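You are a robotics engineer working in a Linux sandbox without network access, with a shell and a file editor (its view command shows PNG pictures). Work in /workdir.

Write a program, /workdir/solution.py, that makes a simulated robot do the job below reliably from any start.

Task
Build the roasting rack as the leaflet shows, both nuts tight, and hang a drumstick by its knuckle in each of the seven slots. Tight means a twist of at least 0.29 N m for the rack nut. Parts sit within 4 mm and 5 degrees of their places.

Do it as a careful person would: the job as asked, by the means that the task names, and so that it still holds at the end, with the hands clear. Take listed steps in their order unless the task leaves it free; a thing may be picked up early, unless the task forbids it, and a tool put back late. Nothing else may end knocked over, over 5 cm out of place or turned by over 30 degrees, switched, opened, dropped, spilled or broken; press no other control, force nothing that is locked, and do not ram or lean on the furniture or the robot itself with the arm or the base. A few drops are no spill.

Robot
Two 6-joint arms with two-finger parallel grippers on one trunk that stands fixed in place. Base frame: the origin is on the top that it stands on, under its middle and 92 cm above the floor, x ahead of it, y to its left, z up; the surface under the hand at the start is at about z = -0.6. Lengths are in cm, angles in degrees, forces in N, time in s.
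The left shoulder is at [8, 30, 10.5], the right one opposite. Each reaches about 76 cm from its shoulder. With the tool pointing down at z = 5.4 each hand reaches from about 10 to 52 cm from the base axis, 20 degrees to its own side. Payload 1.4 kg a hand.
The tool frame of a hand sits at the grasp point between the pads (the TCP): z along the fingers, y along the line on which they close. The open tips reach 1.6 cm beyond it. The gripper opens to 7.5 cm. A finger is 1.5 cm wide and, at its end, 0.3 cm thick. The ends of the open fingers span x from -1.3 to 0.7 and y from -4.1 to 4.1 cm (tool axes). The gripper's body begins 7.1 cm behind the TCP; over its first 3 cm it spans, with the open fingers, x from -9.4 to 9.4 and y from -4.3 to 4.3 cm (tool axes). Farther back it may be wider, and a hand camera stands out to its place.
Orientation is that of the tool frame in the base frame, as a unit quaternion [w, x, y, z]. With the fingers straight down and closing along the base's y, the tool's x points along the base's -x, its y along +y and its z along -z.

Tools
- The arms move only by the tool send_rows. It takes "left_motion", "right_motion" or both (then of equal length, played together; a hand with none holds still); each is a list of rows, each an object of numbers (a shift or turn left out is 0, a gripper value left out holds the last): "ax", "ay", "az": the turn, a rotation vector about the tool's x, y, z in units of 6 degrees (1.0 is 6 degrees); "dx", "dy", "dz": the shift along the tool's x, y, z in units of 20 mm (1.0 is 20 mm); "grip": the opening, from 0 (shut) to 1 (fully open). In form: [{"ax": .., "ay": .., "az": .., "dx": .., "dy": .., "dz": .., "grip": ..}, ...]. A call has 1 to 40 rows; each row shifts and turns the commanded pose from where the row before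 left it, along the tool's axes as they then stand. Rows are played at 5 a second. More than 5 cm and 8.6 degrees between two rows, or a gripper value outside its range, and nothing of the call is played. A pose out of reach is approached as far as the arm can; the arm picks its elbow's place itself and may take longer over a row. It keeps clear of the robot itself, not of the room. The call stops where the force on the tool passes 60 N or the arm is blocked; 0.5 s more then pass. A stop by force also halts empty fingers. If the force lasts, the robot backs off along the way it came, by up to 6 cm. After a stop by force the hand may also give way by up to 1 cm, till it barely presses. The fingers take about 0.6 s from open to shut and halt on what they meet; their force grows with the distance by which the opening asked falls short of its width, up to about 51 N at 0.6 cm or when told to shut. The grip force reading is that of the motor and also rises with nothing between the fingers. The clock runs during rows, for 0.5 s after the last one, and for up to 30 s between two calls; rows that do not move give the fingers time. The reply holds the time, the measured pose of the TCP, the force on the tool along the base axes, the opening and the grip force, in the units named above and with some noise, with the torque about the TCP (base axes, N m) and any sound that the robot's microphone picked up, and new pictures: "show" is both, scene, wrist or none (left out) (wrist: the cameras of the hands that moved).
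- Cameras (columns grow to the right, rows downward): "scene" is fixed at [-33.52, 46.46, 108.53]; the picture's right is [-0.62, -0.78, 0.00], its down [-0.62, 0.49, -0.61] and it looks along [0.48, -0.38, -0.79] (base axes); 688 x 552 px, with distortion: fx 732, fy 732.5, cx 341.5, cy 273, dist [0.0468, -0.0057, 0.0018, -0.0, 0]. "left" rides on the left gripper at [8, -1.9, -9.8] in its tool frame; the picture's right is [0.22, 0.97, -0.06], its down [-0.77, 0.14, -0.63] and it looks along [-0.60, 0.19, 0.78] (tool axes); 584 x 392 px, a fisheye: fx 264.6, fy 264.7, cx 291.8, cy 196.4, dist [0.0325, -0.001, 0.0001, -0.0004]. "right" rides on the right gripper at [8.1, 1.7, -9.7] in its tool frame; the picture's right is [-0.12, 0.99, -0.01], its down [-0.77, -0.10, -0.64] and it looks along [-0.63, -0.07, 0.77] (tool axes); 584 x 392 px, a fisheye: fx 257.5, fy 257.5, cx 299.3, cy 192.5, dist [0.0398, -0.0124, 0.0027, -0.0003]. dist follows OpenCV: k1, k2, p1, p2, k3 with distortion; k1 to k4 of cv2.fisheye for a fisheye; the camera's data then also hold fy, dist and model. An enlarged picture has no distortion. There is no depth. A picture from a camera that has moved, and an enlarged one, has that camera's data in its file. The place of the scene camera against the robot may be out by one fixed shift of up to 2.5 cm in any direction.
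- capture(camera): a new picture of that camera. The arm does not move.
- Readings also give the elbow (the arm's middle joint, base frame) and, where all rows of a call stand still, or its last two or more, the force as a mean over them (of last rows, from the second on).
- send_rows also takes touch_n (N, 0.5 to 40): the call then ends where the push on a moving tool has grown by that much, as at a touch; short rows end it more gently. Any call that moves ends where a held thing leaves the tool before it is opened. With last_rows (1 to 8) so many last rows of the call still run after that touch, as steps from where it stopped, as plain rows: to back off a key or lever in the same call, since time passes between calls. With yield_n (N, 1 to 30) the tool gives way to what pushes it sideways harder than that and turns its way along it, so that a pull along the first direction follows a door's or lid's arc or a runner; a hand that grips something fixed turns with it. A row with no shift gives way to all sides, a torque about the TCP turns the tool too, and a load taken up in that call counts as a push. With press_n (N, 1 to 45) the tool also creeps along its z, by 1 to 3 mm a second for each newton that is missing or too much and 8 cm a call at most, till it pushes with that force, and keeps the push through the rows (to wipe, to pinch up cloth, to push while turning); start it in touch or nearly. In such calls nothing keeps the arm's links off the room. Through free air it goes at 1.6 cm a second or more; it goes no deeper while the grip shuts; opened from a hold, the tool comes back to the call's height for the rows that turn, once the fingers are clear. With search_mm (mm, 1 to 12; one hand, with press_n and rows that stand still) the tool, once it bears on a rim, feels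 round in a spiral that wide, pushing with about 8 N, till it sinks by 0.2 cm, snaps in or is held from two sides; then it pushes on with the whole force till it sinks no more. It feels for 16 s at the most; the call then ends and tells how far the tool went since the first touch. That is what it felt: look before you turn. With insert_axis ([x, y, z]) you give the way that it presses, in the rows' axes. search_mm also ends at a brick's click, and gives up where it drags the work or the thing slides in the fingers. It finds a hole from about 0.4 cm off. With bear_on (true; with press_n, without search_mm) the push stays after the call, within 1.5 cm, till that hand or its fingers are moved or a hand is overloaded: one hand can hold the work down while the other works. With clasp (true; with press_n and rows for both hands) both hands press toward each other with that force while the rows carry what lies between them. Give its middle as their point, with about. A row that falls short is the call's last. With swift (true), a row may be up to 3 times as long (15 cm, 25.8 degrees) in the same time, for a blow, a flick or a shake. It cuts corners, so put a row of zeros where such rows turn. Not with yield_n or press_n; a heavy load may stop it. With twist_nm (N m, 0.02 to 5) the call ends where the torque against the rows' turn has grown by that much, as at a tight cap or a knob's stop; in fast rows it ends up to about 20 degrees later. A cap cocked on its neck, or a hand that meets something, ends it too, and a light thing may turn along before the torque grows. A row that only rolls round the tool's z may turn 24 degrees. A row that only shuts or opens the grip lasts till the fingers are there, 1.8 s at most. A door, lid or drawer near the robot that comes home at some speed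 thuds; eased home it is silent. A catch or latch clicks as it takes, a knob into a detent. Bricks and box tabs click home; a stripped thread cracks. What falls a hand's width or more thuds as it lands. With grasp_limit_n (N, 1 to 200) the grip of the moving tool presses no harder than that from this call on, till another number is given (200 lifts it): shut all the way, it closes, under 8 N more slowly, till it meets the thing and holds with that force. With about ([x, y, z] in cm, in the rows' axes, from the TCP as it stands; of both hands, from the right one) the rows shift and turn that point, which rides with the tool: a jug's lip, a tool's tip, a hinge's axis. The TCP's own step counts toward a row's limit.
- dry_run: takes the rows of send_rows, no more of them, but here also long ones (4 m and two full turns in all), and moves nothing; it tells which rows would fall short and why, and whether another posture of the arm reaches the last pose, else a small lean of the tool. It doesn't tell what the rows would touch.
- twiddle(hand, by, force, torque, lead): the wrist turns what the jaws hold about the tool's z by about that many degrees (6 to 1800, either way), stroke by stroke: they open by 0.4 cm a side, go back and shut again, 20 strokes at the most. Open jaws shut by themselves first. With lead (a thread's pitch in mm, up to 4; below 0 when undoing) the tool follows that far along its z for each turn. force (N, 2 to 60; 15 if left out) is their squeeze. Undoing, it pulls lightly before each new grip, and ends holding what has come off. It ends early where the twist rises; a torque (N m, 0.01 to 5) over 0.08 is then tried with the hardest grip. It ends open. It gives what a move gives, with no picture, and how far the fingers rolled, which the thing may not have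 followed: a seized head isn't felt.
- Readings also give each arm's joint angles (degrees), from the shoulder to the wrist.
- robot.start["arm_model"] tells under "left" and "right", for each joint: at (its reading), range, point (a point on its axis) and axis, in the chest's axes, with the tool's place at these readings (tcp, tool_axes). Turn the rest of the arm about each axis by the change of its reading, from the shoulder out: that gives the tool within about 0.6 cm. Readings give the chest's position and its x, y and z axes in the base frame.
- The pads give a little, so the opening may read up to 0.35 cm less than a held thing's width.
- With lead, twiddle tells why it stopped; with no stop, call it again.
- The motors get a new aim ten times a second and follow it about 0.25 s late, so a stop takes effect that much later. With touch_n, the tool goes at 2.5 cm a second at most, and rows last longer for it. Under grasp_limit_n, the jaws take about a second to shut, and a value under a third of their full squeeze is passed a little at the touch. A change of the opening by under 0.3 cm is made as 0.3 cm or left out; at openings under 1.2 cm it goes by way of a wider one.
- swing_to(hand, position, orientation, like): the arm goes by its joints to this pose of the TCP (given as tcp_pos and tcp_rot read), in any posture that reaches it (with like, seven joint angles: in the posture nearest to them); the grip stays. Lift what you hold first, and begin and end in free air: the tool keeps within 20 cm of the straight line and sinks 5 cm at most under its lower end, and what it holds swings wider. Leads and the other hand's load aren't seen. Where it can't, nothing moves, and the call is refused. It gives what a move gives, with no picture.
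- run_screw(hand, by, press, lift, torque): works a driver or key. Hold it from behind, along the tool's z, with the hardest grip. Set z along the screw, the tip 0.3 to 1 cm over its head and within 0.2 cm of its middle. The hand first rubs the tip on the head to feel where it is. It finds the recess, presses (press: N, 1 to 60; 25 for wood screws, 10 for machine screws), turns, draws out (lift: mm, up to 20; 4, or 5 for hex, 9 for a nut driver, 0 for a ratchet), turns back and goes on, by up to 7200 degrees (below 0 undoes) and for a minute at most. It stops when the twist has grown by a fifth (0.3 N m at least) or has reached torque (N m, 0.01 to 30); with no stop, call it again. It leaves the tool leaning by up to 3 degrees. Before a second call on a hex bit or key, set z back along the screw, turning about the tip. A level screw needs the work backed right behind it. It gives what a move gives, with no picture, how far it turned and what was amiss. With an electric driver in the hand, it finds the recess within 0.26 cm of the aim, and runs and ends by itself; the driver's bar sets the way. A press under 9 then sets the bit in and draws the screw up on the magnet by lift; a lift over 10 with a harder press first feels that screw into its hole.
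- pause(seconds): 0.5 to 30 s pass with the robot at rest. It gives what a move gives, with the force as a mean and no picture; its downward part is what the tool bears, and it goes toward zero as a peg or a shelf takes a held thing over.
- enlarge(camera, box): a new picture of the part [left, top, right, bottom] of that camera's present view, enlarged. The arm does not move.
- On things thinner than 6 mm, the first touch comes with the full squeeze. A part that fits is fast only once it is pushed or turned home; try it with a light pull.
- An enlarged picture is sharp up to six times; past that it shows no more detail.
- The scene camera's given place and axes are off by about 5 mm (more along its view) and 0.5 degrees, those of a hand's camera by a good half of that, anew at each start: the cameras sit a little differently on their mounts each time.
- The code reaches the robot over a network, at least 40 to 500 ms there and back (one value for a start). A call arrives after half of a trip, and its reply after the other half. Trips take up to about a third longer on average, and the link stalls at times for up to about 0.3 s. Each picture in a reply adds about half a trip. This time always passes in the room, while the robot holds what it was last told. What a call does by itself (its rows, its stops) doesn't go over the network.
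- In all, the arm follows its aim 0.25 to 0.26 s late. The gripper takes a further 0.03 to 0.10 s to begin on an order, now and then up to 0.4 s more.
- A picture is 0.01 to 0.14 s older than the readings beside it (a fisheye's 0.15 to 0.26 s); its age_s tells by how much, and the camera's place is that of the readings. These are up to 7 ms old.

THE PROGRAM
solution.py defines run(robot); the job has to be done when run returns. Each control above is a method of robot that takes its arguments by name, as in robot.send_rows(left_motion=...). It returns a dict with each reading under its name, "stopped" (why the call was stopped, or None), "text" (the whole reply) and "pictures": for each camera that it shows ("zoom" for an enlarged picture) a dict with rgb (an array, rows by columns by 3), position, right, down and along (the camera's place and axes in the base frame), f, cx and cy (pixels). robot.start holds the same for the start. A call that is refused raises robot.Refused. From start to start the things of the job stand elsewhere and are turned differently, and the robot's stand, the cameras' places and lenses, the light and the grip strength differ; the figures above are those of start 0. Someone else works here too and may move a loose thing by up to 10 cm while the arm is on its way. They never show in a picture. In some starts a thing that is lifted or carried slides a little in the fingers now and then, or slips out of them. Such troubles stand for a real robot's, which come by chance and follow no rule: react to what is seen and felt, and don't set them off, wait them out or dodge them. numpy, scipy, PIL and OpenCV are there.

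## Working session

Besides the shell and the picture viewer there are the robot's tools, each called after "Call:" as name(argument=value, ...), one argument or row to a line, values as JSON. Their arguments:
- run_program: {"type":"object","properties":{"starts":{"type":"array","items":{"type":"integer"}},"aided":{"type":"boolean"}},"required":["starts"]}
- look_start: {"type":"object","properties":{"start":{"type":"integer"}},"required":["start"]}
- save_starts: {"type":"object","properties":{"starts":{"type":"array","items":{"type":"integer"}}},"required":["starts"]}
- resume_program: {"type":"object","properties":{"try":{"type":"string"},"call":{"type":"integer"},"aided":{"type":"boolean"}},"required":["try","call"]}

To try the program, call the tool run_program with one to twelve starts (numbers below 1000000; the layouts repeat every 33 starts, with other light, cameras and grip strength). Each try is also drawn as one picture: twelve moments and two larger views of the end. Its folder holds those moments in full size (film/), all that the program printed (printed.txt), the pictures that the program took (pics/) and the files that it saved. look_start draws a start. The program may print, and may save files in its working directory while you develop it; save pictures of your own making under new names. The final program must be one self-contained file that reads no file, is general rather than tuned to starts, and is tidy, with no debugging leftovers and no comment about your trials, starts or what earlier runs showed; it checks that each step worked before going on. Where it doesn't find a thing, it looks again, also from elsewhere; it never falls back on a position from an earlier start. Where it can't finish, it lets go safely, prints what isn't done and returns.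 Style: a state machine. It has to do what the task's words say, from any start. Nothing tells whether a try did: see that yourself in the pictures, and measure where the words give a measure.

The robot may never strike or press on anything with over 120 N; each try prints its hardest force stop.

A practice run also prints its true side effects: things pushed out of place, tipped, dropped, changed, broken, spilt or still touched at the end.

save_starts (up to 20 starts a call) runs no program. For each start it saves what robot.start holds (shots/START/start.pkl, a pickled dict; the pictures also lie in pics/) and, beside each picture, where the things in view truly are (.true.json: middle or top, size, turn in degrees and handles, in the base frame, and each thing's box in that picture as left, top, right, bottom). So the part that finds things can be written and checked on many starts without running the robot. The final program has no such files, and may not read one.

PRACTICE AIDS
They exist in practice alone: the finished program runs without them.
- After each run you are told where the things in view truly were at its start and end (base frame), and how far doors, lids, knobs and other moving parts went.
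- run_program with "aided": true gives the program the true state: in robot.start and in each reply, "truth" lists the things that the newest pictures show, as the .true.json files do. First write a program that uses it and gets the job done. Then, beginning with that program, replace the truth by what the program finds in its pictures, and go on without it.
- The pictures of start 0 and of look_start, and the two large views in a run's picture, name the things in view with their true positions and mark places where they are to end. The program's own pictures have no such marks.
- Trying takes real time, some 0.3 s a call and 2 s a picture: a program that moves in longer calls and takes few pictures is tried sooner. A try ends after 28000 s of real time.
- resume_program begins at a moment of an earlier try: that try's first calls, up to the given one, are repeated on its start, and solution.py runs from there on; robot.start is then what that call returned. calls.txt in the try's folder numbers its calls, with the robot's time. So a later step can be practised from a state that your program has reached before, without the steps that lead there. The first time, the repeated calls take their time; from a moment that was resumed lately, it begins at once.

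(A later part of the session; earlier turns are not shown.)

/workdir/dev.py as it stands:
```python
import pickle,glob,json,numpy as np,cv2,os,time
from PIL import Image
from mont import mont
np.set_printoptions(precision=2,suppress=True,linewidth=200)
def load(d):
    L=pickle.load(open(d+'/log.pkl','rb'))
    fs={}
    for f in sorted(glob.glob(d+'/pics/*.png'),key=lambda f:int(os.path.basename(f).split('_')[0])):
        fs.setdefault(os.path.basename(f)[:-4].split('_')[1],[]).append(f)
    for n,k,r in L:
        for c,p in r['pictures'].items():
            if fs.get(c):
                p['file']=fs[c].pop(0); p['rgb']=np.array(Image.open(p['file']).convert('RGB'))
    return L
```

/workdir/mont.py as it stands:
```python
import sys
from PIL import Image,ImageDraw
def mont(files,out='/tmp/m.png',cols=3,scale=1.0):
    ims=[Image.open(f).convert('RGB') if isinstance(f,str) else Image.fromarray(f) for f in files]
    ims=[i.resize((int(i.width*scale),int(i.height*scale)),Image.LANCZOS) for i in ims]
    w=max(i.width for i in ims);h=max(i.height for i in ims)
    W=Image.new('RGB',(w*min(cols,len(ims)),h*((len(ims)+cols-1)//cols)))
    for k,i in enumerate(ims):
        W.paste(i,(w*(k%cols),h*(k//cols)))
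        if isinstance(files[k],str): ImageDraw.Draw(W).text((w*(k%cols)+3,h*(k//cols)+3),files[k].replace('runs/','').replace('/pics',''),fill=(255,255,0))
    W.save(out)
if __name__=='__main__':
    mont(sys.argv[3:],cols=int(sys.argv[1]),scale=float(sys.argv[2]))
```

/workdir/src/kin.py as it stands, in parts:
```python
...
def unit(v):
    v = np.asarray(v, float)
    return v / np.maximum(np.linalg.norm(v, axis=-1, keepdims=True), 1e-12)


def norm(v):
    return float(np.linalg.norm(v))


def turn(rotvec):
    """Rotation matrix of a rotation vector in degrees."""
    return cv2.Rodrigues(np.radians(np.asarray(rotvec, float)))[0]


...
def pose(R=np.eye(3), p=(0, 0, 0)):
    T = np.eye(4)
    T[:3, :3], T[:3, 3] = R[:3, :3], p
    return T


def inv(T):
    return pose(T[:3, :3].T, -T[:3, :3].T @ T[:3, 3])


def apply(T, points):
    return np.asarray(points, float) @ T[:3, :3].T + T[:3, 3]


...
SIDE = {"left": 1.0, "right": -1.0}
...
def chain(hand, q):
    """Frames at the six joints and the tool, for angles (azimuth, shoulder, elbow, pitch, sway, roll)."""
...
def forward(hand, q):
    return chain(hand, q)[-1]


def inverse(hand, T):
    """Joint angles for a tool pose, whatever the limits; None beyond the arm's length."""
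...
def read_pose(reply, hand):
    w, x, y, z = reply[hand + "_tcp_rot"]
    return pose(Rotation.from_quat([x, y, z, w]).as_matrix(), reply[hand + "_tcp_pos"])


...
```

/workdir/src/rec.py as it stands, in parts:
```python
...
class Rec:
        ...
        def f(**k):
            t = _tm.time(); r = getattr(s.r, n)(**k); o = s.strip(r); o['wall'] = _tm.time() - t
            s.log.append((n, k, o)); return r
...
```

View /tmp/m.png

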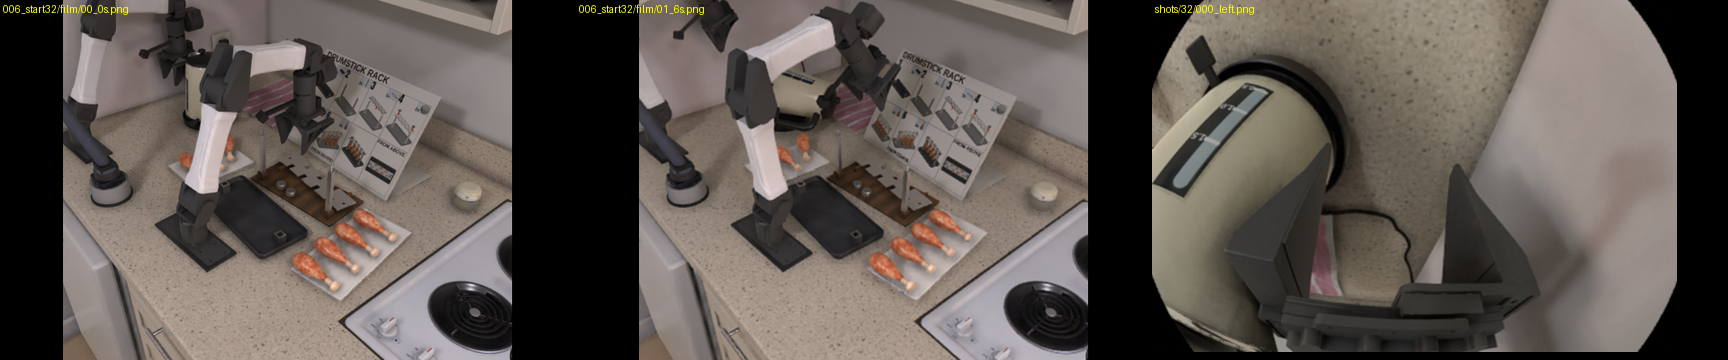

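```bash
cd /workdir
cat > src/cam.py <<'E'


# ----------------------------------------------------------------- pictures
def zoom_box(lens, centre, half):
    """Box of the fisheye picture whose enlargement shows the square of that centre and half width (tangents)."""
    rows, cols = lens["rgb"].shape[:2]
    middle, focal = np.array([lens["cx"], lens["cy"]]), np.array([lens["f"], lens["fy"]])
    angles = np.linspace(0, 1.45, 200)
    radii = angles * (1 + sum(k * angles ** (2 * i + 2) for i, k in enumerate(lens["dist"])))

    def box(p):
        return np.r_[p[:2], np.minimum(p[:2] + p[2:], [cols, rows])]

    def misfit(p):
        b = box(p)
        d = (np.array([(u, v) for u in np.linspace(b[0], b[2], 3) for v in np.linspace(b[1], b[3], 3)]) - middle) / focal
        r = np.linalg.norm(d, axis=1) + 1e-9
        t = d * (np.tan(np.interp(r, radii, angles)) / r)[:, None]
        lo, hi = t.min(0), t.max(0)
        return np.r_[(lo + hi) / 2 - centre, (hi - lo).max() / 2 - half, 0.03 * ((hi - lo) / 2 - half)]

    guess = middle + focal * unit(centre) * np.interp(math.atan(norm(centre)), angles, radii)
    guess = np.clip(guess, 30, [cols - 30, rows - 30])
    fit = optimize.least_squares(misfit, np.r_[guess - 25, 50, 50], max_nfev=30,
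                                 bounds=([0, 0, 20, 20], [cols - 20, rows - 20, cols, rows]))
    return [int(round(v)) for v in box(fit.x)]


def camera_pose(picture):
    axes = np.c_[picture["right"], picture["down"], picture["along"]]
    return pose(Rotation.from_matrix(axes).as_matrix(), picture["position"])


def blur(image, sigma):
    return cv2.GaussianBlur(image, (0, 0), sigma)


def sample(image, uv):
    """Bilinear values of an image at pixel places of any shape."""
    flat = np.asarray(uv, np.float32).reshape(-1, 2)
    padded = np.zeros((math.ceil(len(flat) / 512 + 1e-6) * 512, 2), np.float32)
    padded[:len(flat)] = flat
    out = cv2.remap(image, padded.reshape(-1, 512, 2), None, cv2.INTER_LINEAR, borderMode=cv2.BORDER_REPLICATE)
    return out.reshape(len(padded), -1)[:len(flat)].reshape(np.shape(uv)[:-1] + image.shape[2:])


def grid(lo, hi, step, z):
    """Points of a level raster, indexed [y, x]."""
    x, y = np.meshgrid(np.arange(lo[0], hi[0], step), np.arange(lo[1], hi[1], step))
    return np.stack([x, y, np.full_like(x, z)], -1)


class View:
    """An enlarged picture of a hand camera, with the arm's angles and the camera's pose."""

    def __init__(self, picture, hand, q, opening):
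        self.rgb, self.hand, self.q, self.opening = np.ascontiguousarray(picture["rgb"], np.uint8), hand, q, opening
        self.f, self.centre = picture["f"], np.array([picture["cx"], picture["cy"]])
        self.T = self.tool = None

    @property
    def eye(self):
        return self.T[:3, 3]

    def tones(self):
        return np.log(self.rgb.astype(np.float32) + 12)

    def project(self, points):
        c = apply(inv(self.T), points)
        return c[..., :2] / np.maximum(c[..., 2:], 1e-2) * self.f + self.centre

    def inside(self, uv, border=2):
        return ((uv > border) & (uv < np.array(self.rgb.shape[1::-1]) - 1 - border)).all(-1)

    def rays(self, uv):
        t = (np.asarray(uv, float) - self.centre) / self.f
        return np.concatenate([t, np.ones_like(t[..., :1])], -1) @ self.T[:3, :3].T

    def on_level(self, uv, z):
        r = self.rays(uv)
        return self.eye + r * (z - self.eye[2]) / r[..., 2:]


# -------------------------------------------------------------- calibration
LINK_MASSES = ((1, 1.47, (0, 0, 13.2)), (2, 0.98, (12.2, 0, 5.4)), (3, 0.47, (0, 0, -5.8)),
               (4, 0.4, (0, 0, -3.6)), (5, 0.7, (0, 0, -7)))
JOINT_AXES = (2, 1, 1, 1, 0, 2)
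# An arm's errors: six joint offsets, four sags under weight, two plays, the camera's turn and shift on its mount.
ERROR_MEAN = np.r_[np.zeros(6), 0.05, 0.06, 0.22, 0.45, 0.23, 0.1, np.zeros(6)]
ERROR_SPREAD = np.r_[1.5, 0.7, 1.0, 2, 2, 3, 0.02, 0.03, 0.1, 0.3, 0.08, 0.08, 0.3, 0.3, 0.3, 0.4, 0.3, 0.4]
PLAY_SPREAD = np.array([0.2, 0.06, 0.08, 0.15, 0.15, 0.15])
N_ERRORS = len(ERROR_MEAN)


def speckles(view, level):
    """The counter's dark specks in a view: pixel places, and the pattern around each as seen from above."""
    reach = min(2.1 * (view.eye[2] - level), 58.0)
    coarse = grid(view.eye - reach, view.eye + reach, 1.0, level)
    coarse = coarse[view.inside(view.project(coarse)) & (np.linalg.norm(coarse - view.eye, axis=-1) < reach)]
    if len(coarse) < 30:
        return np.zeros((0, 2)), np.zeros((0, 81), np.float32)
    points = grid(coarse.min(0) - 1, coarse.max(0) + 1, 0.1, level)
    uv = view.project(points)
    grey = sample(blur(view.tones().mean(-1), 0.6), uv)
    busy = cv2.morphologyEx(blur(grey, 2.5), cv2.MORPH_GRADIENT, np.ones((9, 9))) > 0.22
    plain = view.inside(uv) & (np.linalg.norm(points - view.eye, axis=-1) < reach) & ~busy
    plain = cv2.erode(plain.astype(np.uint8), np.ones((7, 7)), borderValue=0) > 0
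    depth = blur(grey, 3.0) - blur(grey, 1.1)
    r, c = np.nonzero(plain & (depth == cv2.dilate(depth, np.ones((5, 5)))) & (depth > 0.014))
    best = np.argsort(-depth[r, c])[:1500]
    r, c = r[best], c[best]
    at = np.stack([c, r], -1).astype(float)
    for k, (before, after) in enumerate(((depth[r, c - 1], depth[r, c + 1]), (depth[r - 1, c], depth[r + 1, c]))):
        at[:, k] += 0.5 * (before - after) / np.minimum(before + after - 2 * depth[r, c], -1e-9)
    pattern = np.tanh(sample(depth, at[:, None] + grid((-8, -8), (9, 9), 2, 0)[..., :2].reshape(-1, 2)) / 0.03)
    pattern[:, 40] = 0
    return view.project(points[0, 0] + np.c_[at, np.zeros(len(at))] * 0.1), unit(pattern).astype(np.float32)


def pair_up(places, patterns, other_places, other_patterns, within):
    """Indices of the specks that two sets share."""
    if min(len(places), len(other_places)) < 12:
        return [], []
    near = spatial.cKDTree(places).sparse_distance_matrix(spatial.cKDTree(other_places), within, output_type="ndarray")
    likeness = np.zeros((len(places), len(other_places)), np.float32)
    likeness[near["i"], near["j"]] = (patterns @ other_patterns.T)[near["i"], near["j"]]
    j = likeness.argmax(1)
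    i = np.nonzero((likeness.max(1) > 0.68) & (likeness.argmax(0)[j] == np.arange(len(j))))[0]
    if len(i) < 12:
        return [], []
    H, good = cv2.findHomography(places[i, :2], other_places[j[i], :2], cv2.RANSAC, 0.1, maxIters=4000)
    if H is None or good.sum() < 12:
        return [], []
    i = i[good[:, 0] > 0]
    return i, j[i]


class Calibration:
    """Where the hands truly are: learnt, and checked at each picture, from the specks of the counter."""

    def __init__(self, start):
        self.mount = {h: inv(read_pose(start, h)) @ camera_pose(start["pictures"][h]) for h in SIDE}
        self.errors = {h: ERROR_MEAN.copy() for h in SIDE}
        self.doubt = {h: np.diag(ERROR_SPREAD ** 2) for h in SIDE}
        self.level = -0.5
        self.marks = None

    @staticmethod
    def terms(hand, q):
        """How each of the arm's errors adds to its joint angles."""
        frames = chain(hand, q)
        weights = [(k, apply(frames[k], c), 0.0981 * m) for k, m, c in LINK_MASSES]
        M = np.zeros((6, N_ERRORS))
        M[:, :6] = np.eye(6)
        for j in range(1, 5):
            axis, at = frames[j][:3, JOINT_AXES[j]], frames[j][:3, 3]
            M[j, 5 + j] = sum(w * (axis[1] * (c[0] - at[0]) - axis[0] * (c[1] - at[1])) for k, c, w in weights if k >= j)
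        M[3, 10], M[4, 11] = math.tanh(M[3, 8] / 0.1), math.tanh(M[4, 9] / 0.1)
        return M

    def offset(self, hand, q):
        return self.terms(hand, q) @ self.errors[hand]

    def camera(self, hand):
        """The camera's true pose in the tool frame."""
        e, mount = self.errors[hand], self.mount[hand]
        return pose(turn(e[12:15]) @ mount[:3, :3], mount[:3, 3] + e[15:])

    def view(self, picture, hand, opening):
        view = View(picture, hand, inverse(hand, camera_pose(picture) @ inv(self.mount[hand])), opening)
        self.place(view, np.zeros(6))
        return view

    def place(self, view, play):
        """Set a view's pose; gives how its turn and place change with the errors and the play."""
        terms = self.terms(view.hand, view.q)
        frames = chain(view.hand, view.q + terms @ self.errors[view.hand] + play)
        view.tool, view.T = frames[-1], frames[-1] @ self.camera(view.hand)
        axes = np.radians([f[:3, a] for f, a in zip(frames, JOINT_AXES)])
        joints = np.c_[axes, np.cross(axes, [view.eye - f[:3, 3] for f in frames[:6]])].T
        J = np.c_[joints @ terms, joints]
        J[:3, 12:15], J[3:, 15:18] = np.radians(view.tool[:3, :3]), view.tool[:3, :3]
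        return J

    def landing(self, view, uv):
        """Where pixels fall on the counter, and how that changes with the camera's turn and place."""
        points = view.on_level(uv, self.level)
        v = points - view.eye
        slide = np.zeros((len(v), 2, 3))
        slide[:, 0, 0] = slide[:, 1, 1] = 1
        slide[:, :, 2] = -v[:, :2] / v[:, 2:]
        return points, np.concatenate([np.cross(v[:, None], slide), slide], -1)

    def learn(self, views):
        """Fit both arms and the counter's level to overlapping views; gives the views that are tied in."""
        plays = np.zeros((len(views), 6))
        for within, tolerances in ((7.0, (5, 2, 0.5, 0.2, 0.1, 0.05)), (0.6, (0.1, 0.05, 0.04))):
            found = [speckles(v, self.level) for v in views]
            places = [v.on_level(uv, self.level) for v, (uv, _) in zip(views, found)]
            pairs = [(a, b, *pair_up(places[a], found[a][1], places[b], found[b][1], within))
                     for a in range(len(views)) for b in range(a)]
            pairs = [p for p in pairs if len(p[2])]
            for tolerance in tolerances:
                self.adjust(views, plays, found, pairs, tolerance)
        places = [v.on_level(uv, self.level) for v, (uv, _) in zip(views, found)]
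        sums, counts = [p.copy() for p in places], [np.ones(len(p)) for p in places]
        for a, b, i, j in pairs:
            good = np.linalg.norm(places[a][i] - places[b][j], axis=1) < 0.08
            for one, k, other, m in ((a, i[good], b, j[good]), (b, j[good], a, i[good])):
                sums[one][k] += places[other][m]
                counts[one][k] += 1
        count = np.concatenate(counts)
        marks, patterns = np.concatenate(sums) / count[:, None], np.concatenate([f[1] for f in found])
        shared = np.nonzero(count > 1)[0]
        shared = shared[np.unique(np.round(marks[shared] / 0.15), axis=0, return_index=True)[1]]
        self.marks = marks[shared], patterns[shared]
        return [v for v, c in zip(views, counts) if (c > 1).sum() > 25]

    def adjust(self, views, plays, found, pairs, tolerance):
        """One Gauss-Newton step over the level, both arms' errors and each view's play."""
        block = {h: 1 + k * N_ERRORS + np.arange(N_ERRORS) for k, h in enumerate(SIDE)}
        first = 1 + 2 * N_ERRORS
        spread = np.r_[1.0, ERROR_SPREAD, ERROR_SPREAD, np.tile(PLAY_SPREAD, len(views))]
        now = np.r_[self.level + 0.5, np.concatenate([self.errors[h] - ERROR_MEAN for h in SIDE]), plays.ravel()]
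        H, g = np.diag(spread ** -2.0), now / spread ** 2
        chains, landings = [], []
        for k, view in enumerate(views):
            J = np.zeros((6, len(now)))
            J[:, np.r_[block[view.hand], first + 6 * k + np.arange(6)]] = self.place(view, plays[k])
            J[5, 0] = -1
            chains.append(J)
            landings.append(self.landing(view, found[k][0]))
        for a, b, i, j in pairs:
            e = (landings[a][0][i] - landings[b][0][j])[:, :2]
            w = 0.08 ** -2 / (1 + (e ** 2).sum(1) / tolerance ** 2) ** 2
            J, C = np.concatenate([landings[a][1][i], -landings[b][1][j]], -1), np.r_[chains[a], chains[b]]
            weighted = (J * w[:, None, None]).reshape(-1, 12).T
            H += C.T @ (weighted @ J.reshape(-1, 12)) @ C
            g += C.T @ (weighted @ e.ravel())
        doubt = np.linalg.inv(H)
        step = -doubt @ g
        self.level += step[0]
        plays += step[first:].reshape(-1, 6)
        for h in SIDE:
            self.errors[h] += step[block[h]]
            self.doubt[h] = doubt[np.ix_(block[h], block[h])]
        for view, play in zip(views, plays):
            self.place(view, play)

    def locate(self, view):
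        """Tie a new view to the known specks and refine its arm's errors; gives the joints' play, or None."""
        uv, patterns = speckles(view, self.level)
        shown = view.inside(view.project(self.marks[0]), -10)
        marks = self.marks[0][shown]
        i, j = pair_up(view.on_level(uv, self.level), patterns, marks, self.marks[1][shown], 1.5)
        if len(i) < 20:
            return None
        before, x = self.errors[view.hand].copy(), np.zeros(N_ERRORS + 6)
        prior = linalg.block_diag(np.linalg.inv(self.doubt[view.hand]), np.diag(PLAY_SPREAD ** -2.0))
        for tolerance in (2, 0.3, 0.1, 0.04, 0.04):
            chained = self.place(view, x[N_ERRORS:])
            points, J = self.landing(view, uv[i])
            e, J = (points - marks[j])[:, :2], J @ chained
            w = 0.04 ** -2 / (1 + (e ** 2).sum(1) / tolerance ** 2) ** 2
            H = prior + np.einsum("n,nai,naj->ij", w, J, J)
            x -= np.linalg.solve(H, prior @ x + np.einsum("n,nai,na->i", w, J, e))
            self.errors[view.hand] = before + x[:N_ERRORS]
        self.doubt[view.hand] = np.linalg.inv(H)[:N_ERRORS, :N_ERRORS]
        self.place(view, x[N_ERRORS:])
        return x[N_ERRORS:]
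E
sed -i 's/^from scipy import .*/from scipy import linalg, ndimage, optimize, spatial/' src/kin.py
cat > cal.py <<'E'
from dev import *
import sys
exec(open('src/kin.py').read()+open('src/cam.py').read())
for d in sys.argv[1:]:
    L=load(d); cal=Calibration(L[0][2]); V=[];F=[]
    for i,(n,k,r) in enumerate(L):
        if n=='enlarge':
            v=cal.view(r['pictures']['zoom'],k['camera'],L[i-1][2][k['camera']+'_opening']); (V if v.f<350 else F).append(v)
    t=time.time(); W=cal.learn(V); print(d,len(W),len(cal.marks[0]),'level %.2f'%cal.level,'t %.1f'%(time.time()-t))
    for h in SIDE: print('  ',cal.errors[h])
    if d==sys.argv[1]: print('sd',np.sqrt(np.diag(cal.doubt[h])))
    for v in F: cal.place(v,np.zeros(6))
    pickle.dump((cal.__dict__,[v.__dict__ for v in W],[v.__dict__ for v in F]),open(d+'/cal.pkl','wb'))
    print('   play',np.std([cal.locate(v) for v in W],0))
E
python3 cal.py runs/006_*
```

```text
runs/006_start1 20 3098 level -1.76 t 3.2
   [-1.19  0.12  1.1  -3.27  0.01 -0.95  0.1   0.07  0.22  0.14  0.22  0.01 -0.12  0.15  0.03 -0.05 -0.1   0.63]
   [-0.94 -0.51  2.25 -1.04 -2.27  4.41  0.08  0.07  0.22  0.19  0.23  0.04 -0.08 -0.34 -0.08 -0.25  0.16  0.33]
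sd [0.1  0.13 0.32 0.24 0.06 0.3  0.01 0.03 0.1  0.25 0.08 0.06 0.05 0.06 0.29 0.02 0.06 0.06]
   play [0.12 0.08 0.1  0.09 0.28 0.14]
runs/006_start10 20 3779 level -0.70 t 3.5
   [-0.81 -0.51  1.19 -1.47  2.52 -0.39  0.07  0.07  0.22  0.23  0.23  0.05  0.2   0.1   0.04  0.46 -0.18 -0.2 ]
   [ 0.25 -0.3   0.95 -1.01 -1.19  1.84  0.07  0.06  0.22  0.25  0.23  0.05  0.04 -0.01 -0.12  0.45  0.5  -0.35]
   play [0.13 0.05 0.06 0.04 0.19 0.13]
runs/006_start14 20 3102 level -1.17 t 3.6
   [ 0.89 -0.11  0.62 -0.93 -0.57 -0.62  0.08  0.07  0.23  0.21  0.23  0.04 -0.04  0.17  0.12  0.51 -0.54 -0.45]
   [ 1.05  0.07  0.21 -2.5  -1.44  0.95  0.06  0.06  0.22  0.13  0.23  0.01  0.21 -0.22 -0.09  0.3   0.37 -0.84]
   play [0.11 0.08 0.1  0.1  0.29 0.15]
runs/006_start21 20 3198 level -0.30 t 4.0
   [-0.35 -0.36 -0.79  1.46  0.01 -0.17  0.05  0.06  0.22  0.39  0.23  0.09  0.38 -0.26  0.02  0.14 -0.09 -0.16]
   [ 0.02 -0.29 -0.55  2.35 -0.24 -1.98  0.05  0.06  0.23  0.28  0.23  0.05 -0.14 -0.35  0.04 -0.   -0.1   0.05]
   play [0.13 0.05 0.06 0.06 0.13 0.09]
runs/006_start24 20 3404 level -1.26 t 4.3
   [ 0.57 -0.6   1.02 -1.4   0.58 -1.15  0.07  0.07  0.22  0.27  0.23  0.05 -0.16 -0.03 -0.01 -0.06  0.08 -0.38]
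   [ 0.67  0.15  0.12 -1.85  0.21  2.49  0.06  0.06  0.21  0.22  0.23  0.03 -0.01 -0.34 -0.08 -0.14  0.27 -0.19]
   play [0.11 0.06 0.08 0.06 0.2  0.13]
runs/006_start3 20 2636 level -1.18 t 3.6
   [ 0.09 -0.02  0.62  0.52 -0.41 -1.3   0.08  0.07  0.22  0.12  0.23 -0.    0.2   0.11  0.05 -0.13 -0.15  0.2 ]
   [-0.06  0.08  0.56  1.42 -0.66  2.04  0.07  0.06  0.22  0.23  0.23  0.04 -0.24 -0.34 -0.1   0.21  0.35 -0.53]
   play [0.11 0.07 0.09 0.08 0.26 0.12]
runs/006_start32 20 3009 level -1.22 t 3.3
   [ 0.79 -0.49  1.24 -2.95 -0.3  -3.47  0.08  0.07  0.22  0.31  0.23  0.06 -0.18  0.12  0.03 -0.11  0.05 -0.19]
   [ 0.9  -0.59  1.02 -4.94 -1.42 -1.2   0.06  0.07  0.22  0.35  0.22  0.07 -0.   -0.14 -0.01 -0.    0.12  0.02]
   play [0.11 0.05 0.07 0.05 0.13 0.11]
runs/006_start9 20 1937 level -0.74 t 3.5
   [-0.92 -0.15 -0.55 -3.87  2.07  1.39  0.05  0.06  0.23  0.24  0.22  0.04  0.23  0.03  0.04 -0.22 -0.22  0.09]
   [ 0.41  0.06 -0.37 -3.52 -1.67  1.33  0.04  0.06  0.21  0.11  0.22  0.01  0.1  -0.09 -0.   -0.4  -0.07  0.02]
   play [0.11 0.04 0.05 0.07 0.26 0.14]
```

```bash
cd /workdir; cat > plot.py <<'E'
import numpy as np,cv2
def panel(series,title,w=380,h=260,ylim=None):
    im=np.full((h,w,3),255,np.uint8); xs=np.concatenate([s[0] for s in series]);ys=np.concatenate([s[1] for s in series])
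    x0,x1=xs.min(),xs.max()+1e-9;y0,y1=ylim or (ys.min(),ys.max()+1e-9)
    for (x,y),c in zip(series,[(220,0,0),(0,150,0),(0,0,230),(0,0,0),(200,120,0),(150,0,150)]*5):
        for a,b in zip(x,y): cv2.circle(im,(int(10+(a-x0)/(x1-x0)*(w-20)),int(h-10-(b-y0)/(y1-y0)*(h-30))),2,c,-1)
    cv2.putText(im,f'{title} x[{x0:.2f},{x1:.2f}] y[{y0:.2f},{y1:.2f}]',(3,12),0,.42,(0,0,0)); cv2.rectangle(im,(0,0),(w-1,h-1),(0,0,0)); return im
E
cat > v.py <<'E'
from dev import *
from plot import panel
exec(open('src/kin.py').read()+open('src/cam.py').read())
PLAY_SPREAD[:]=[.4,.15,.2,.4,.4,.4]
D=[]
for d in sorted(glob.glob('runs/005*')):
    L=load(d); cal=Calibration(L[0][2]); V=[];C=[]
    for i,(n,k,r) in enumerate(L):
        if n=='enlarge': V.append(cal.view(r['pictures']['zoom'],'right',7.5));C.append(inverse('right',L[i-1][2]['cmd']))
    cal.learn(V); print(cal.level,cal.errors['right'])
    Q=np.array([v.q for v in V]); dq=np.array([inverse('right',v.tool) for v in V])-Q
    D.append((Q,np.array(C),dq-dq.mean(0),np.array([cal.terms('right',q)[range(6),range(5,11)] for q in Q])))
pickle.dump(D,open('/tmp/D.pkl','wb'))
P=[]
for f,nm in((lambda d,j:d[0][:,j],'q'),(lambda d,j:(d[1]-d[0])[:,j],'lag'),(lambda d,j:d[3][:,j] if 0<j<5 else d[0][:,4],'g')):
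    for j in range(6): P.append(panel([(f(d,j),d[2][:,j]) for d in D],f'{nm}{j+1}',w=320,h=240,ylim=(-.9,.9)))
mont(P,cols=6)
E
time python3 v.py
```

```text
0.6401625517955873 [-0.32 -0.07 -1.16  1.88 -2.37 -0.31 -0.04  0.03  0.12  0.51  0.14  0.11 -0.19 -0.23  0.07 -0.85 -0.38  0.28]
0.6083196306180496 [ 0.37 -0.04 -1.05 -0.11 -1.52 -0.79 -0.01  0.04  0.12  0.51  0.14  0.11  0.04 -0.12 -0.01 -0.9   0.02  0.06]
0.46787205921975294 [-1.1  -0.19 -0.75  1.99  0.62  4.04 -0.01  0.04  0.13  0.5   0.14  0.11  0.06  0.11 -0.03 -0.52 -0.06  0.16]
real	0m34.752s
user	0m57.793s
sys	0m0.546s
```

View /tmp/m.png

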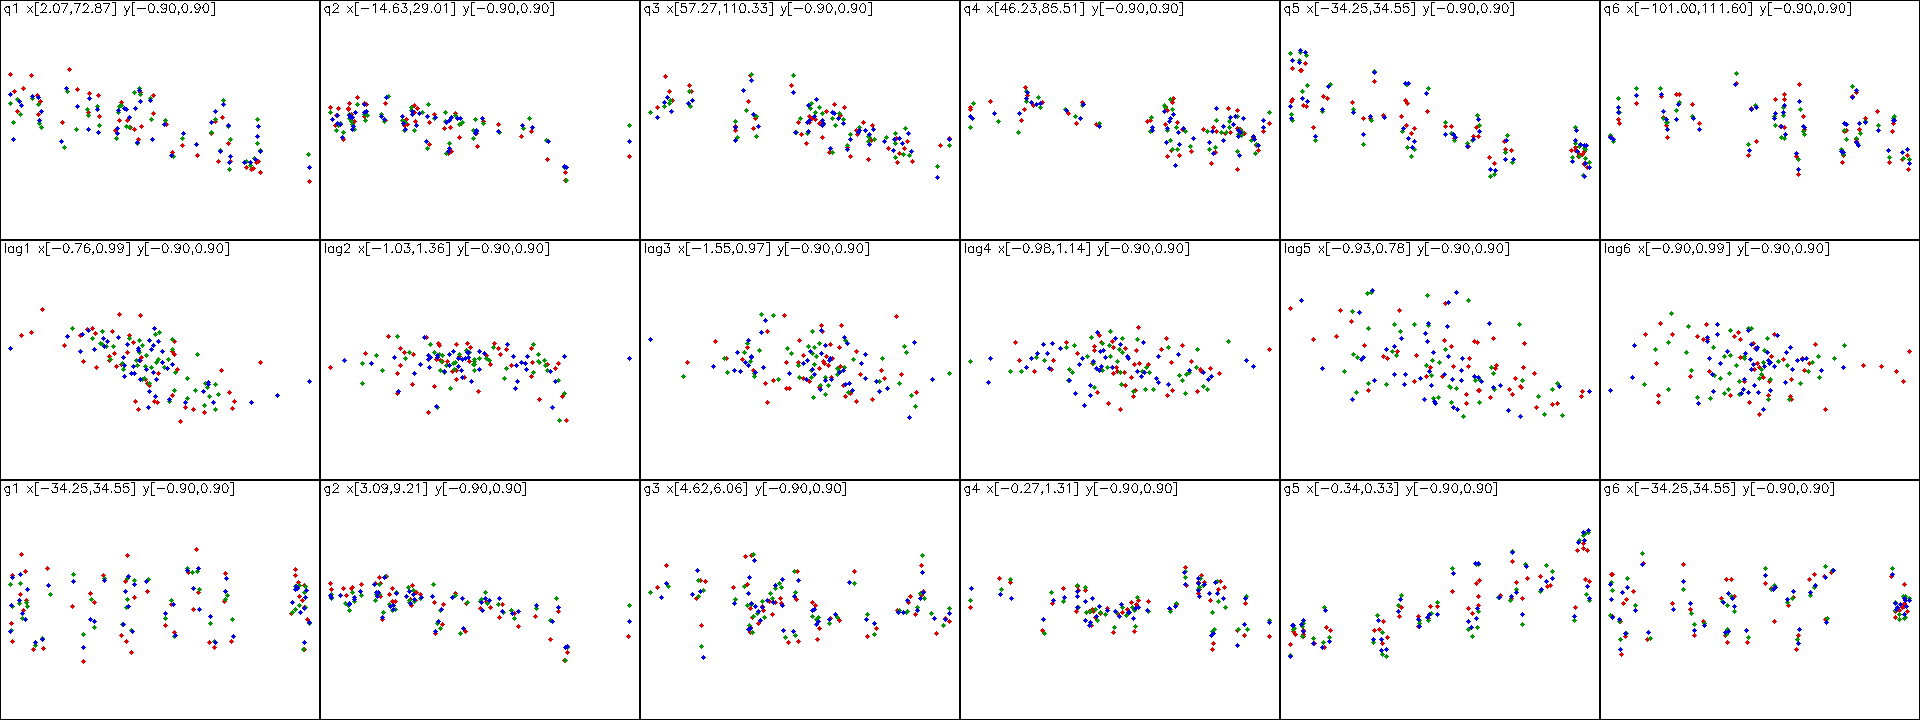

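```bash
cd /workdir; python3 - <<'E'
s=open('src/cam.py').read()
s=s.replace("""            weighted = (J * w""","""            # A misfit counts relative to the cameras' height, or shrinking the whole scene would lessen it.
            J[:, :, [5, 11]] -= e[:, :, None] / (views[a].eye[2] + views[b].eye[2] - 2 * self.level)
            weighted = (J * w""")
open('src/cam.py','w').write(s)
s=open('v.py').read()
s=s.replace("np.array([cal.terms('right',q)[range(6),range(5,11)] for q in Q])))","np.array([np.r_[cal.terms('right',q)[range(5),range(5,10)],forward('right',q)[2,1]] for q in Q]),np.array([forward('right',q)[2,:3] for q in Q])))").replace("d[3][:,j] if 0<j<5 else d[0][:,4],'g'))","d[3][:,j] if 0<j else d[0][:,4],'g'),(lambda d,j:np.tanh(np.diff(d[0][:,j],prepend=0)/5)*(1-np.arange(45)%2),'dir'))")
open('v.py','w').write(s)
E
python3 v.py
```

```text
-0.23728836756998117 [ 0.07 -0.4  -0.73  1.15 -2.36 -0.27  0.04  0.05  0.2   0.45  0.21  0.1  -0.22 -0.18  0.07 -0.66 -0.35  0.39]
-0.03663967146377463 [ 0.57 -0.24 -0.76 -0.65 -1.53 -0.78  0.05  0.05  0.19  0.47  0.18  0.1   0.02 -0.09 -0.01 -0.76  0.04  0.15]
-0.1410965673087366 [-1.2  -0.4  -0.49  1.51  0.62  4.05  0.04  0.05  0.18  0.47  0.18  0.11  0.05  0.13 -0.04 -0.39 -0.04  0.24]
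```

View /tmp/m.png

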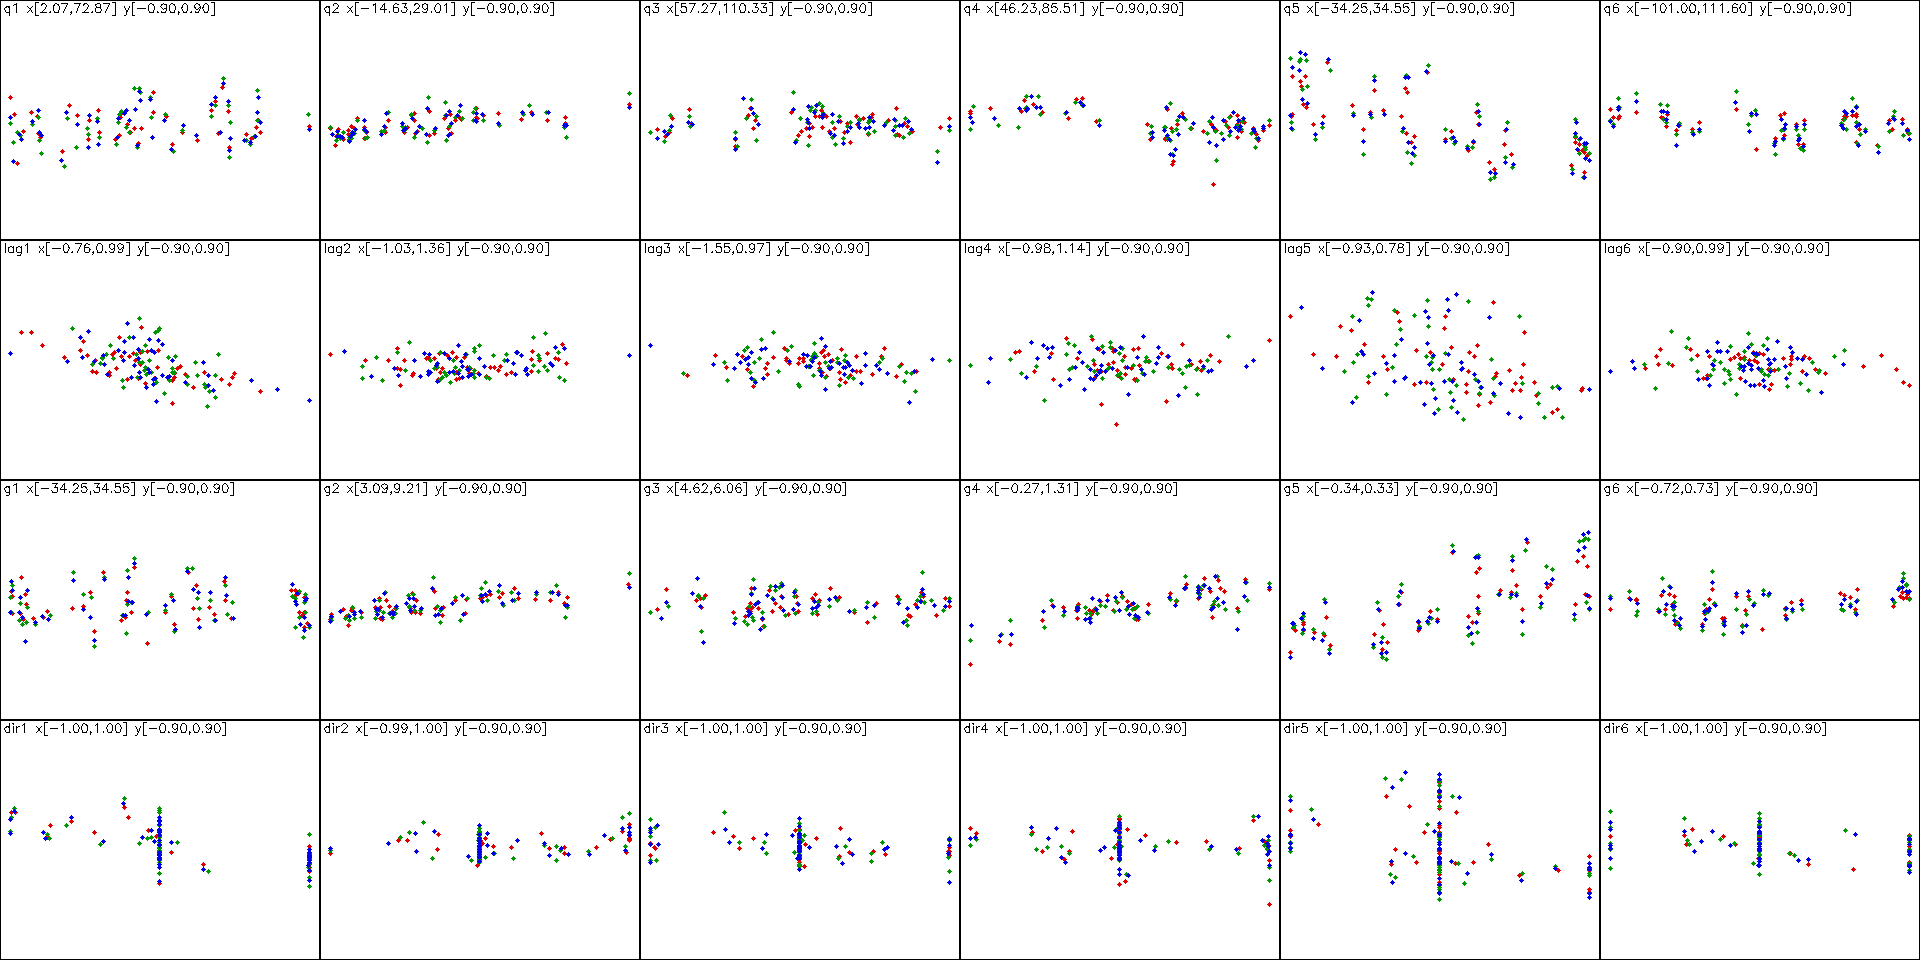

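```bash
cd /workdir && ls -la && wc -l src/*.py *.py && cat src/kin.py
```

```text
total 72
drwxr-xr-x  7 agent agent 4096 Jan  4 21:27 .
drwxr-xr-x 22 root  root  4096 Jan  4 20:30 ..
-rw-r--r--  1 agent agent 4135 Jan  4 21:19 ba.py
-rw-r--r--  1 agent agent  777 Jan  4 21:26 cal.py
-rw-r--r--  1 agent agent  592 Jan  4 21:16 dev.py
-rw-r--r--  1 agent agent  758 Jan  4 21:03 mont.py
drwxr-xr-x  2 agent agent 4096 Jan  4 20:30 pics
-rw-r--r--  1 agent agent  625 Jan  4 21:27 plot.py
drwxr-xr-x 16 agent agent 4096 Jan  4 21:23 runs
-rw-r--r--  1 agent agent 2734 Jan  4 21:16 sfm.py
drwxr-xr-x 42 agent agent 4096 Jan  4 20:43 shots
-rw-r--r--  1 agent agent 7806 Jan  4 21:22 solution.py
drwxr-xr-x  2 agent agent 4096 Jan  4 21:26 src
drwxr-xr-x  3 agent agent 4096 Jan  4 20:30 start0
-rw-r--r--  1 agent agent 1095 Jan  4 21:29 v.py
  272 src/cam.py
   21 src/cam0.py
   36 src/e1.py
   43 src/e2.py
   34 src/e3.py
  127 src/kin.py
   16 src/rec.py
   63 ba.py
   14 cal.py
   14 dev.py
   13 mont.py
    7 plot.py
   49 sfm.py
  198 solution.py
   17 v.py
  924 total
import math

import cv2
import numpy as np
from scipy import linalg, ndimage, optimize, spatial
from scipy.spatial.transform import Rotation

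# ---------------------------------------------------------------- geometry
X, Y, Z = np.eye(3)
DOWN = np.diag([-1.0, 1.0, -1.0])


def unit(v):
    v = np.asarray(v, float)
    return v / np.maximum(np.linalg.norm(v, axis=-1, keepdims=True), 1e-12)


def norm(v):
    return float(np.linalg.norm(v))


def turn(rotvec):
    """Rotation matrix of a rotation vector in degrees."""
    return cv2.Rodrigues(np.radians(np.asarray(rotvec, float)))[0]


def turn_of(R):
    return np.degrees(Rotation.from_matrix(R[:3, :3]).as_rotvec())


def pose(R=np.eye(3), p=(0, 0, 0)):
    T = np.eye(4)
    T[:3, :3], T[:3, 3] = R[:3, :3], p
    return T


def inv(T):
    return pose(T[:3, :3].T, -T[:3, :3].T @ T[:3, 3])


def apply(T, points):
    return np.asarray(points, float) @ T[:3, :3].T + T[:3, 3]


def shifted(T, d):
    return pose(T, T[:3, 3] + d)


def wrap(angle, period=360.0):
    return (angle + period / 2) % period - period / 2


def heading(v):
    return math.degrees(math.atan2(v[1], v[0]))


# -------------------------------------------------------------- kinematics
UPPER, FORE, FORE_RISE = 26.4, math.hypot(24.5, 6.0), math.degrees(math.atan2(6.0, 24.5))
WRIST_DROP, WRIST_TO_TCP = 7.4, np.array([4.4, 0.0, 16.63])
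SIDE = {"left": 1.0, "right": -1.0}
LOW = np.array([-145.0, -85.0, 4.0, -88.0, -88.0, -118.0])
HIGH = np.array([145.0, 115.0, 172.0, 88.0, 88.0, 118.0])


def foot(hand):
    return np.array([6.0, 30.0 * SIDE[hand], 10.5])


def chain(hand, q):
    """Frames at the six joints and the tool, for angles (azimuth, shoulder, elbow, pitch, sway, roll)."""
    steps = ((foot(hand), Z * q[0]), ((2, 0, 0), Y * q[1]), ((0, 0, UPPER), Y * (q[2] - 90)),
             ((24.5, 0, 6), Y * (q[3] - 90)), ((0, 0, -WRIST_DROP), X * q[4]), ((0, 0, 0), Z * q[5]))
    T, frames = np.eye(4), []
    for offset, rotvec in steps:
        T = T @ pose(turn(rotvec), offset)
        frames.append(T)
    return frames + [T @ pose(DOWN, DOWN @ WRIST_TO_TCP)]


def forward(hand, q):
    return chain(hand, q)[-1]


def inverse(hand, T):
    """Joint angles for a tool pose, whatever the limits; None beyond the arm's length."""
    w = apply(T, -WRIST_TO_TCP) - foot(hand)
    azimuth = heading(w)
    M = turn(-Z * azimuth) @ T[:3, :3] @ DOWN
    pitch = math.atan2(M[0, 2], M[2, 2])
    sway, roll = -math.asin(np.clip(M[1, 2], -1, 1)), math.atan2(M[1, 0], M[1, 1])
    r = math.hypot(w[0], w[1]) - 2 + WRIST_DROP * math.sin(pitch)
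    h = w[2] + WRIST_DROP * math.cos(pitch)
    cosine = (r * r + h * h - UPPER ** 2 - FORE ** 2) / (2 * UPPER * FORE)
    if abs(cosine) > 0.985:
        return None
    bend = math.acos(cosine)
    shoulder = math.degrees(math.atan2(r, h) - math.atan2(FORE * math.sin(bend), UPPER + FORE * cosine))
    elbow = math.degrees(bend) + FORE_RISE
    return np.array([azimuth, shoulder, elbow, math.degrees(pitch) + 180 - shoulder - elbow,
                     math.degrees(sway), math.degrees(roll)])


def slack(hand, T):
    """Degrees left to the nearest joint limit at this pose; below zero where it is out of reach."""
    q = inverse(hand, T)
    return -90.0 if q is None else float(min((q - LOW).min(), (HIGH - q).min()))


def read_pose(reply, hand):
    w, x, y, z = reply[hand + "_tcp_rot"]
    return pose(Rotation.from_quat([x, y, z, w]).as_matrix(), reply[hand + "_tcp_pos"])


def read_joints(reply, hand):
    j, s = reply[hand + "_joint angles"], SIDE[hand]
    return np.array([-s * j[0], j[1], j[3], j[4], s * (j[5] - 90), s * j[6]])


def row_between(A, B):
    D = inv(A) @ B
    return dict(zip(("ax", "ay", "az", "dx", "dy", "dz"), map(float, (*turn_of(D) / 6, *D[:3, 3] / 2))))


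def line(A, B, step=4.0, step_deg=7.0):
    w, d = turn_of(A[:3, :3].T @ B[:3, :3]), B[:3, 3] - A[:3, 3]
    n = max(1, math.ceil(norm(d) / step), math.ceil(norm(w) / step_deg))
    return [pose(A[:3, :3] @ turn(w * k / n), A[:3, 3] + d * k / n) for k in range(1, n + 1)]
```

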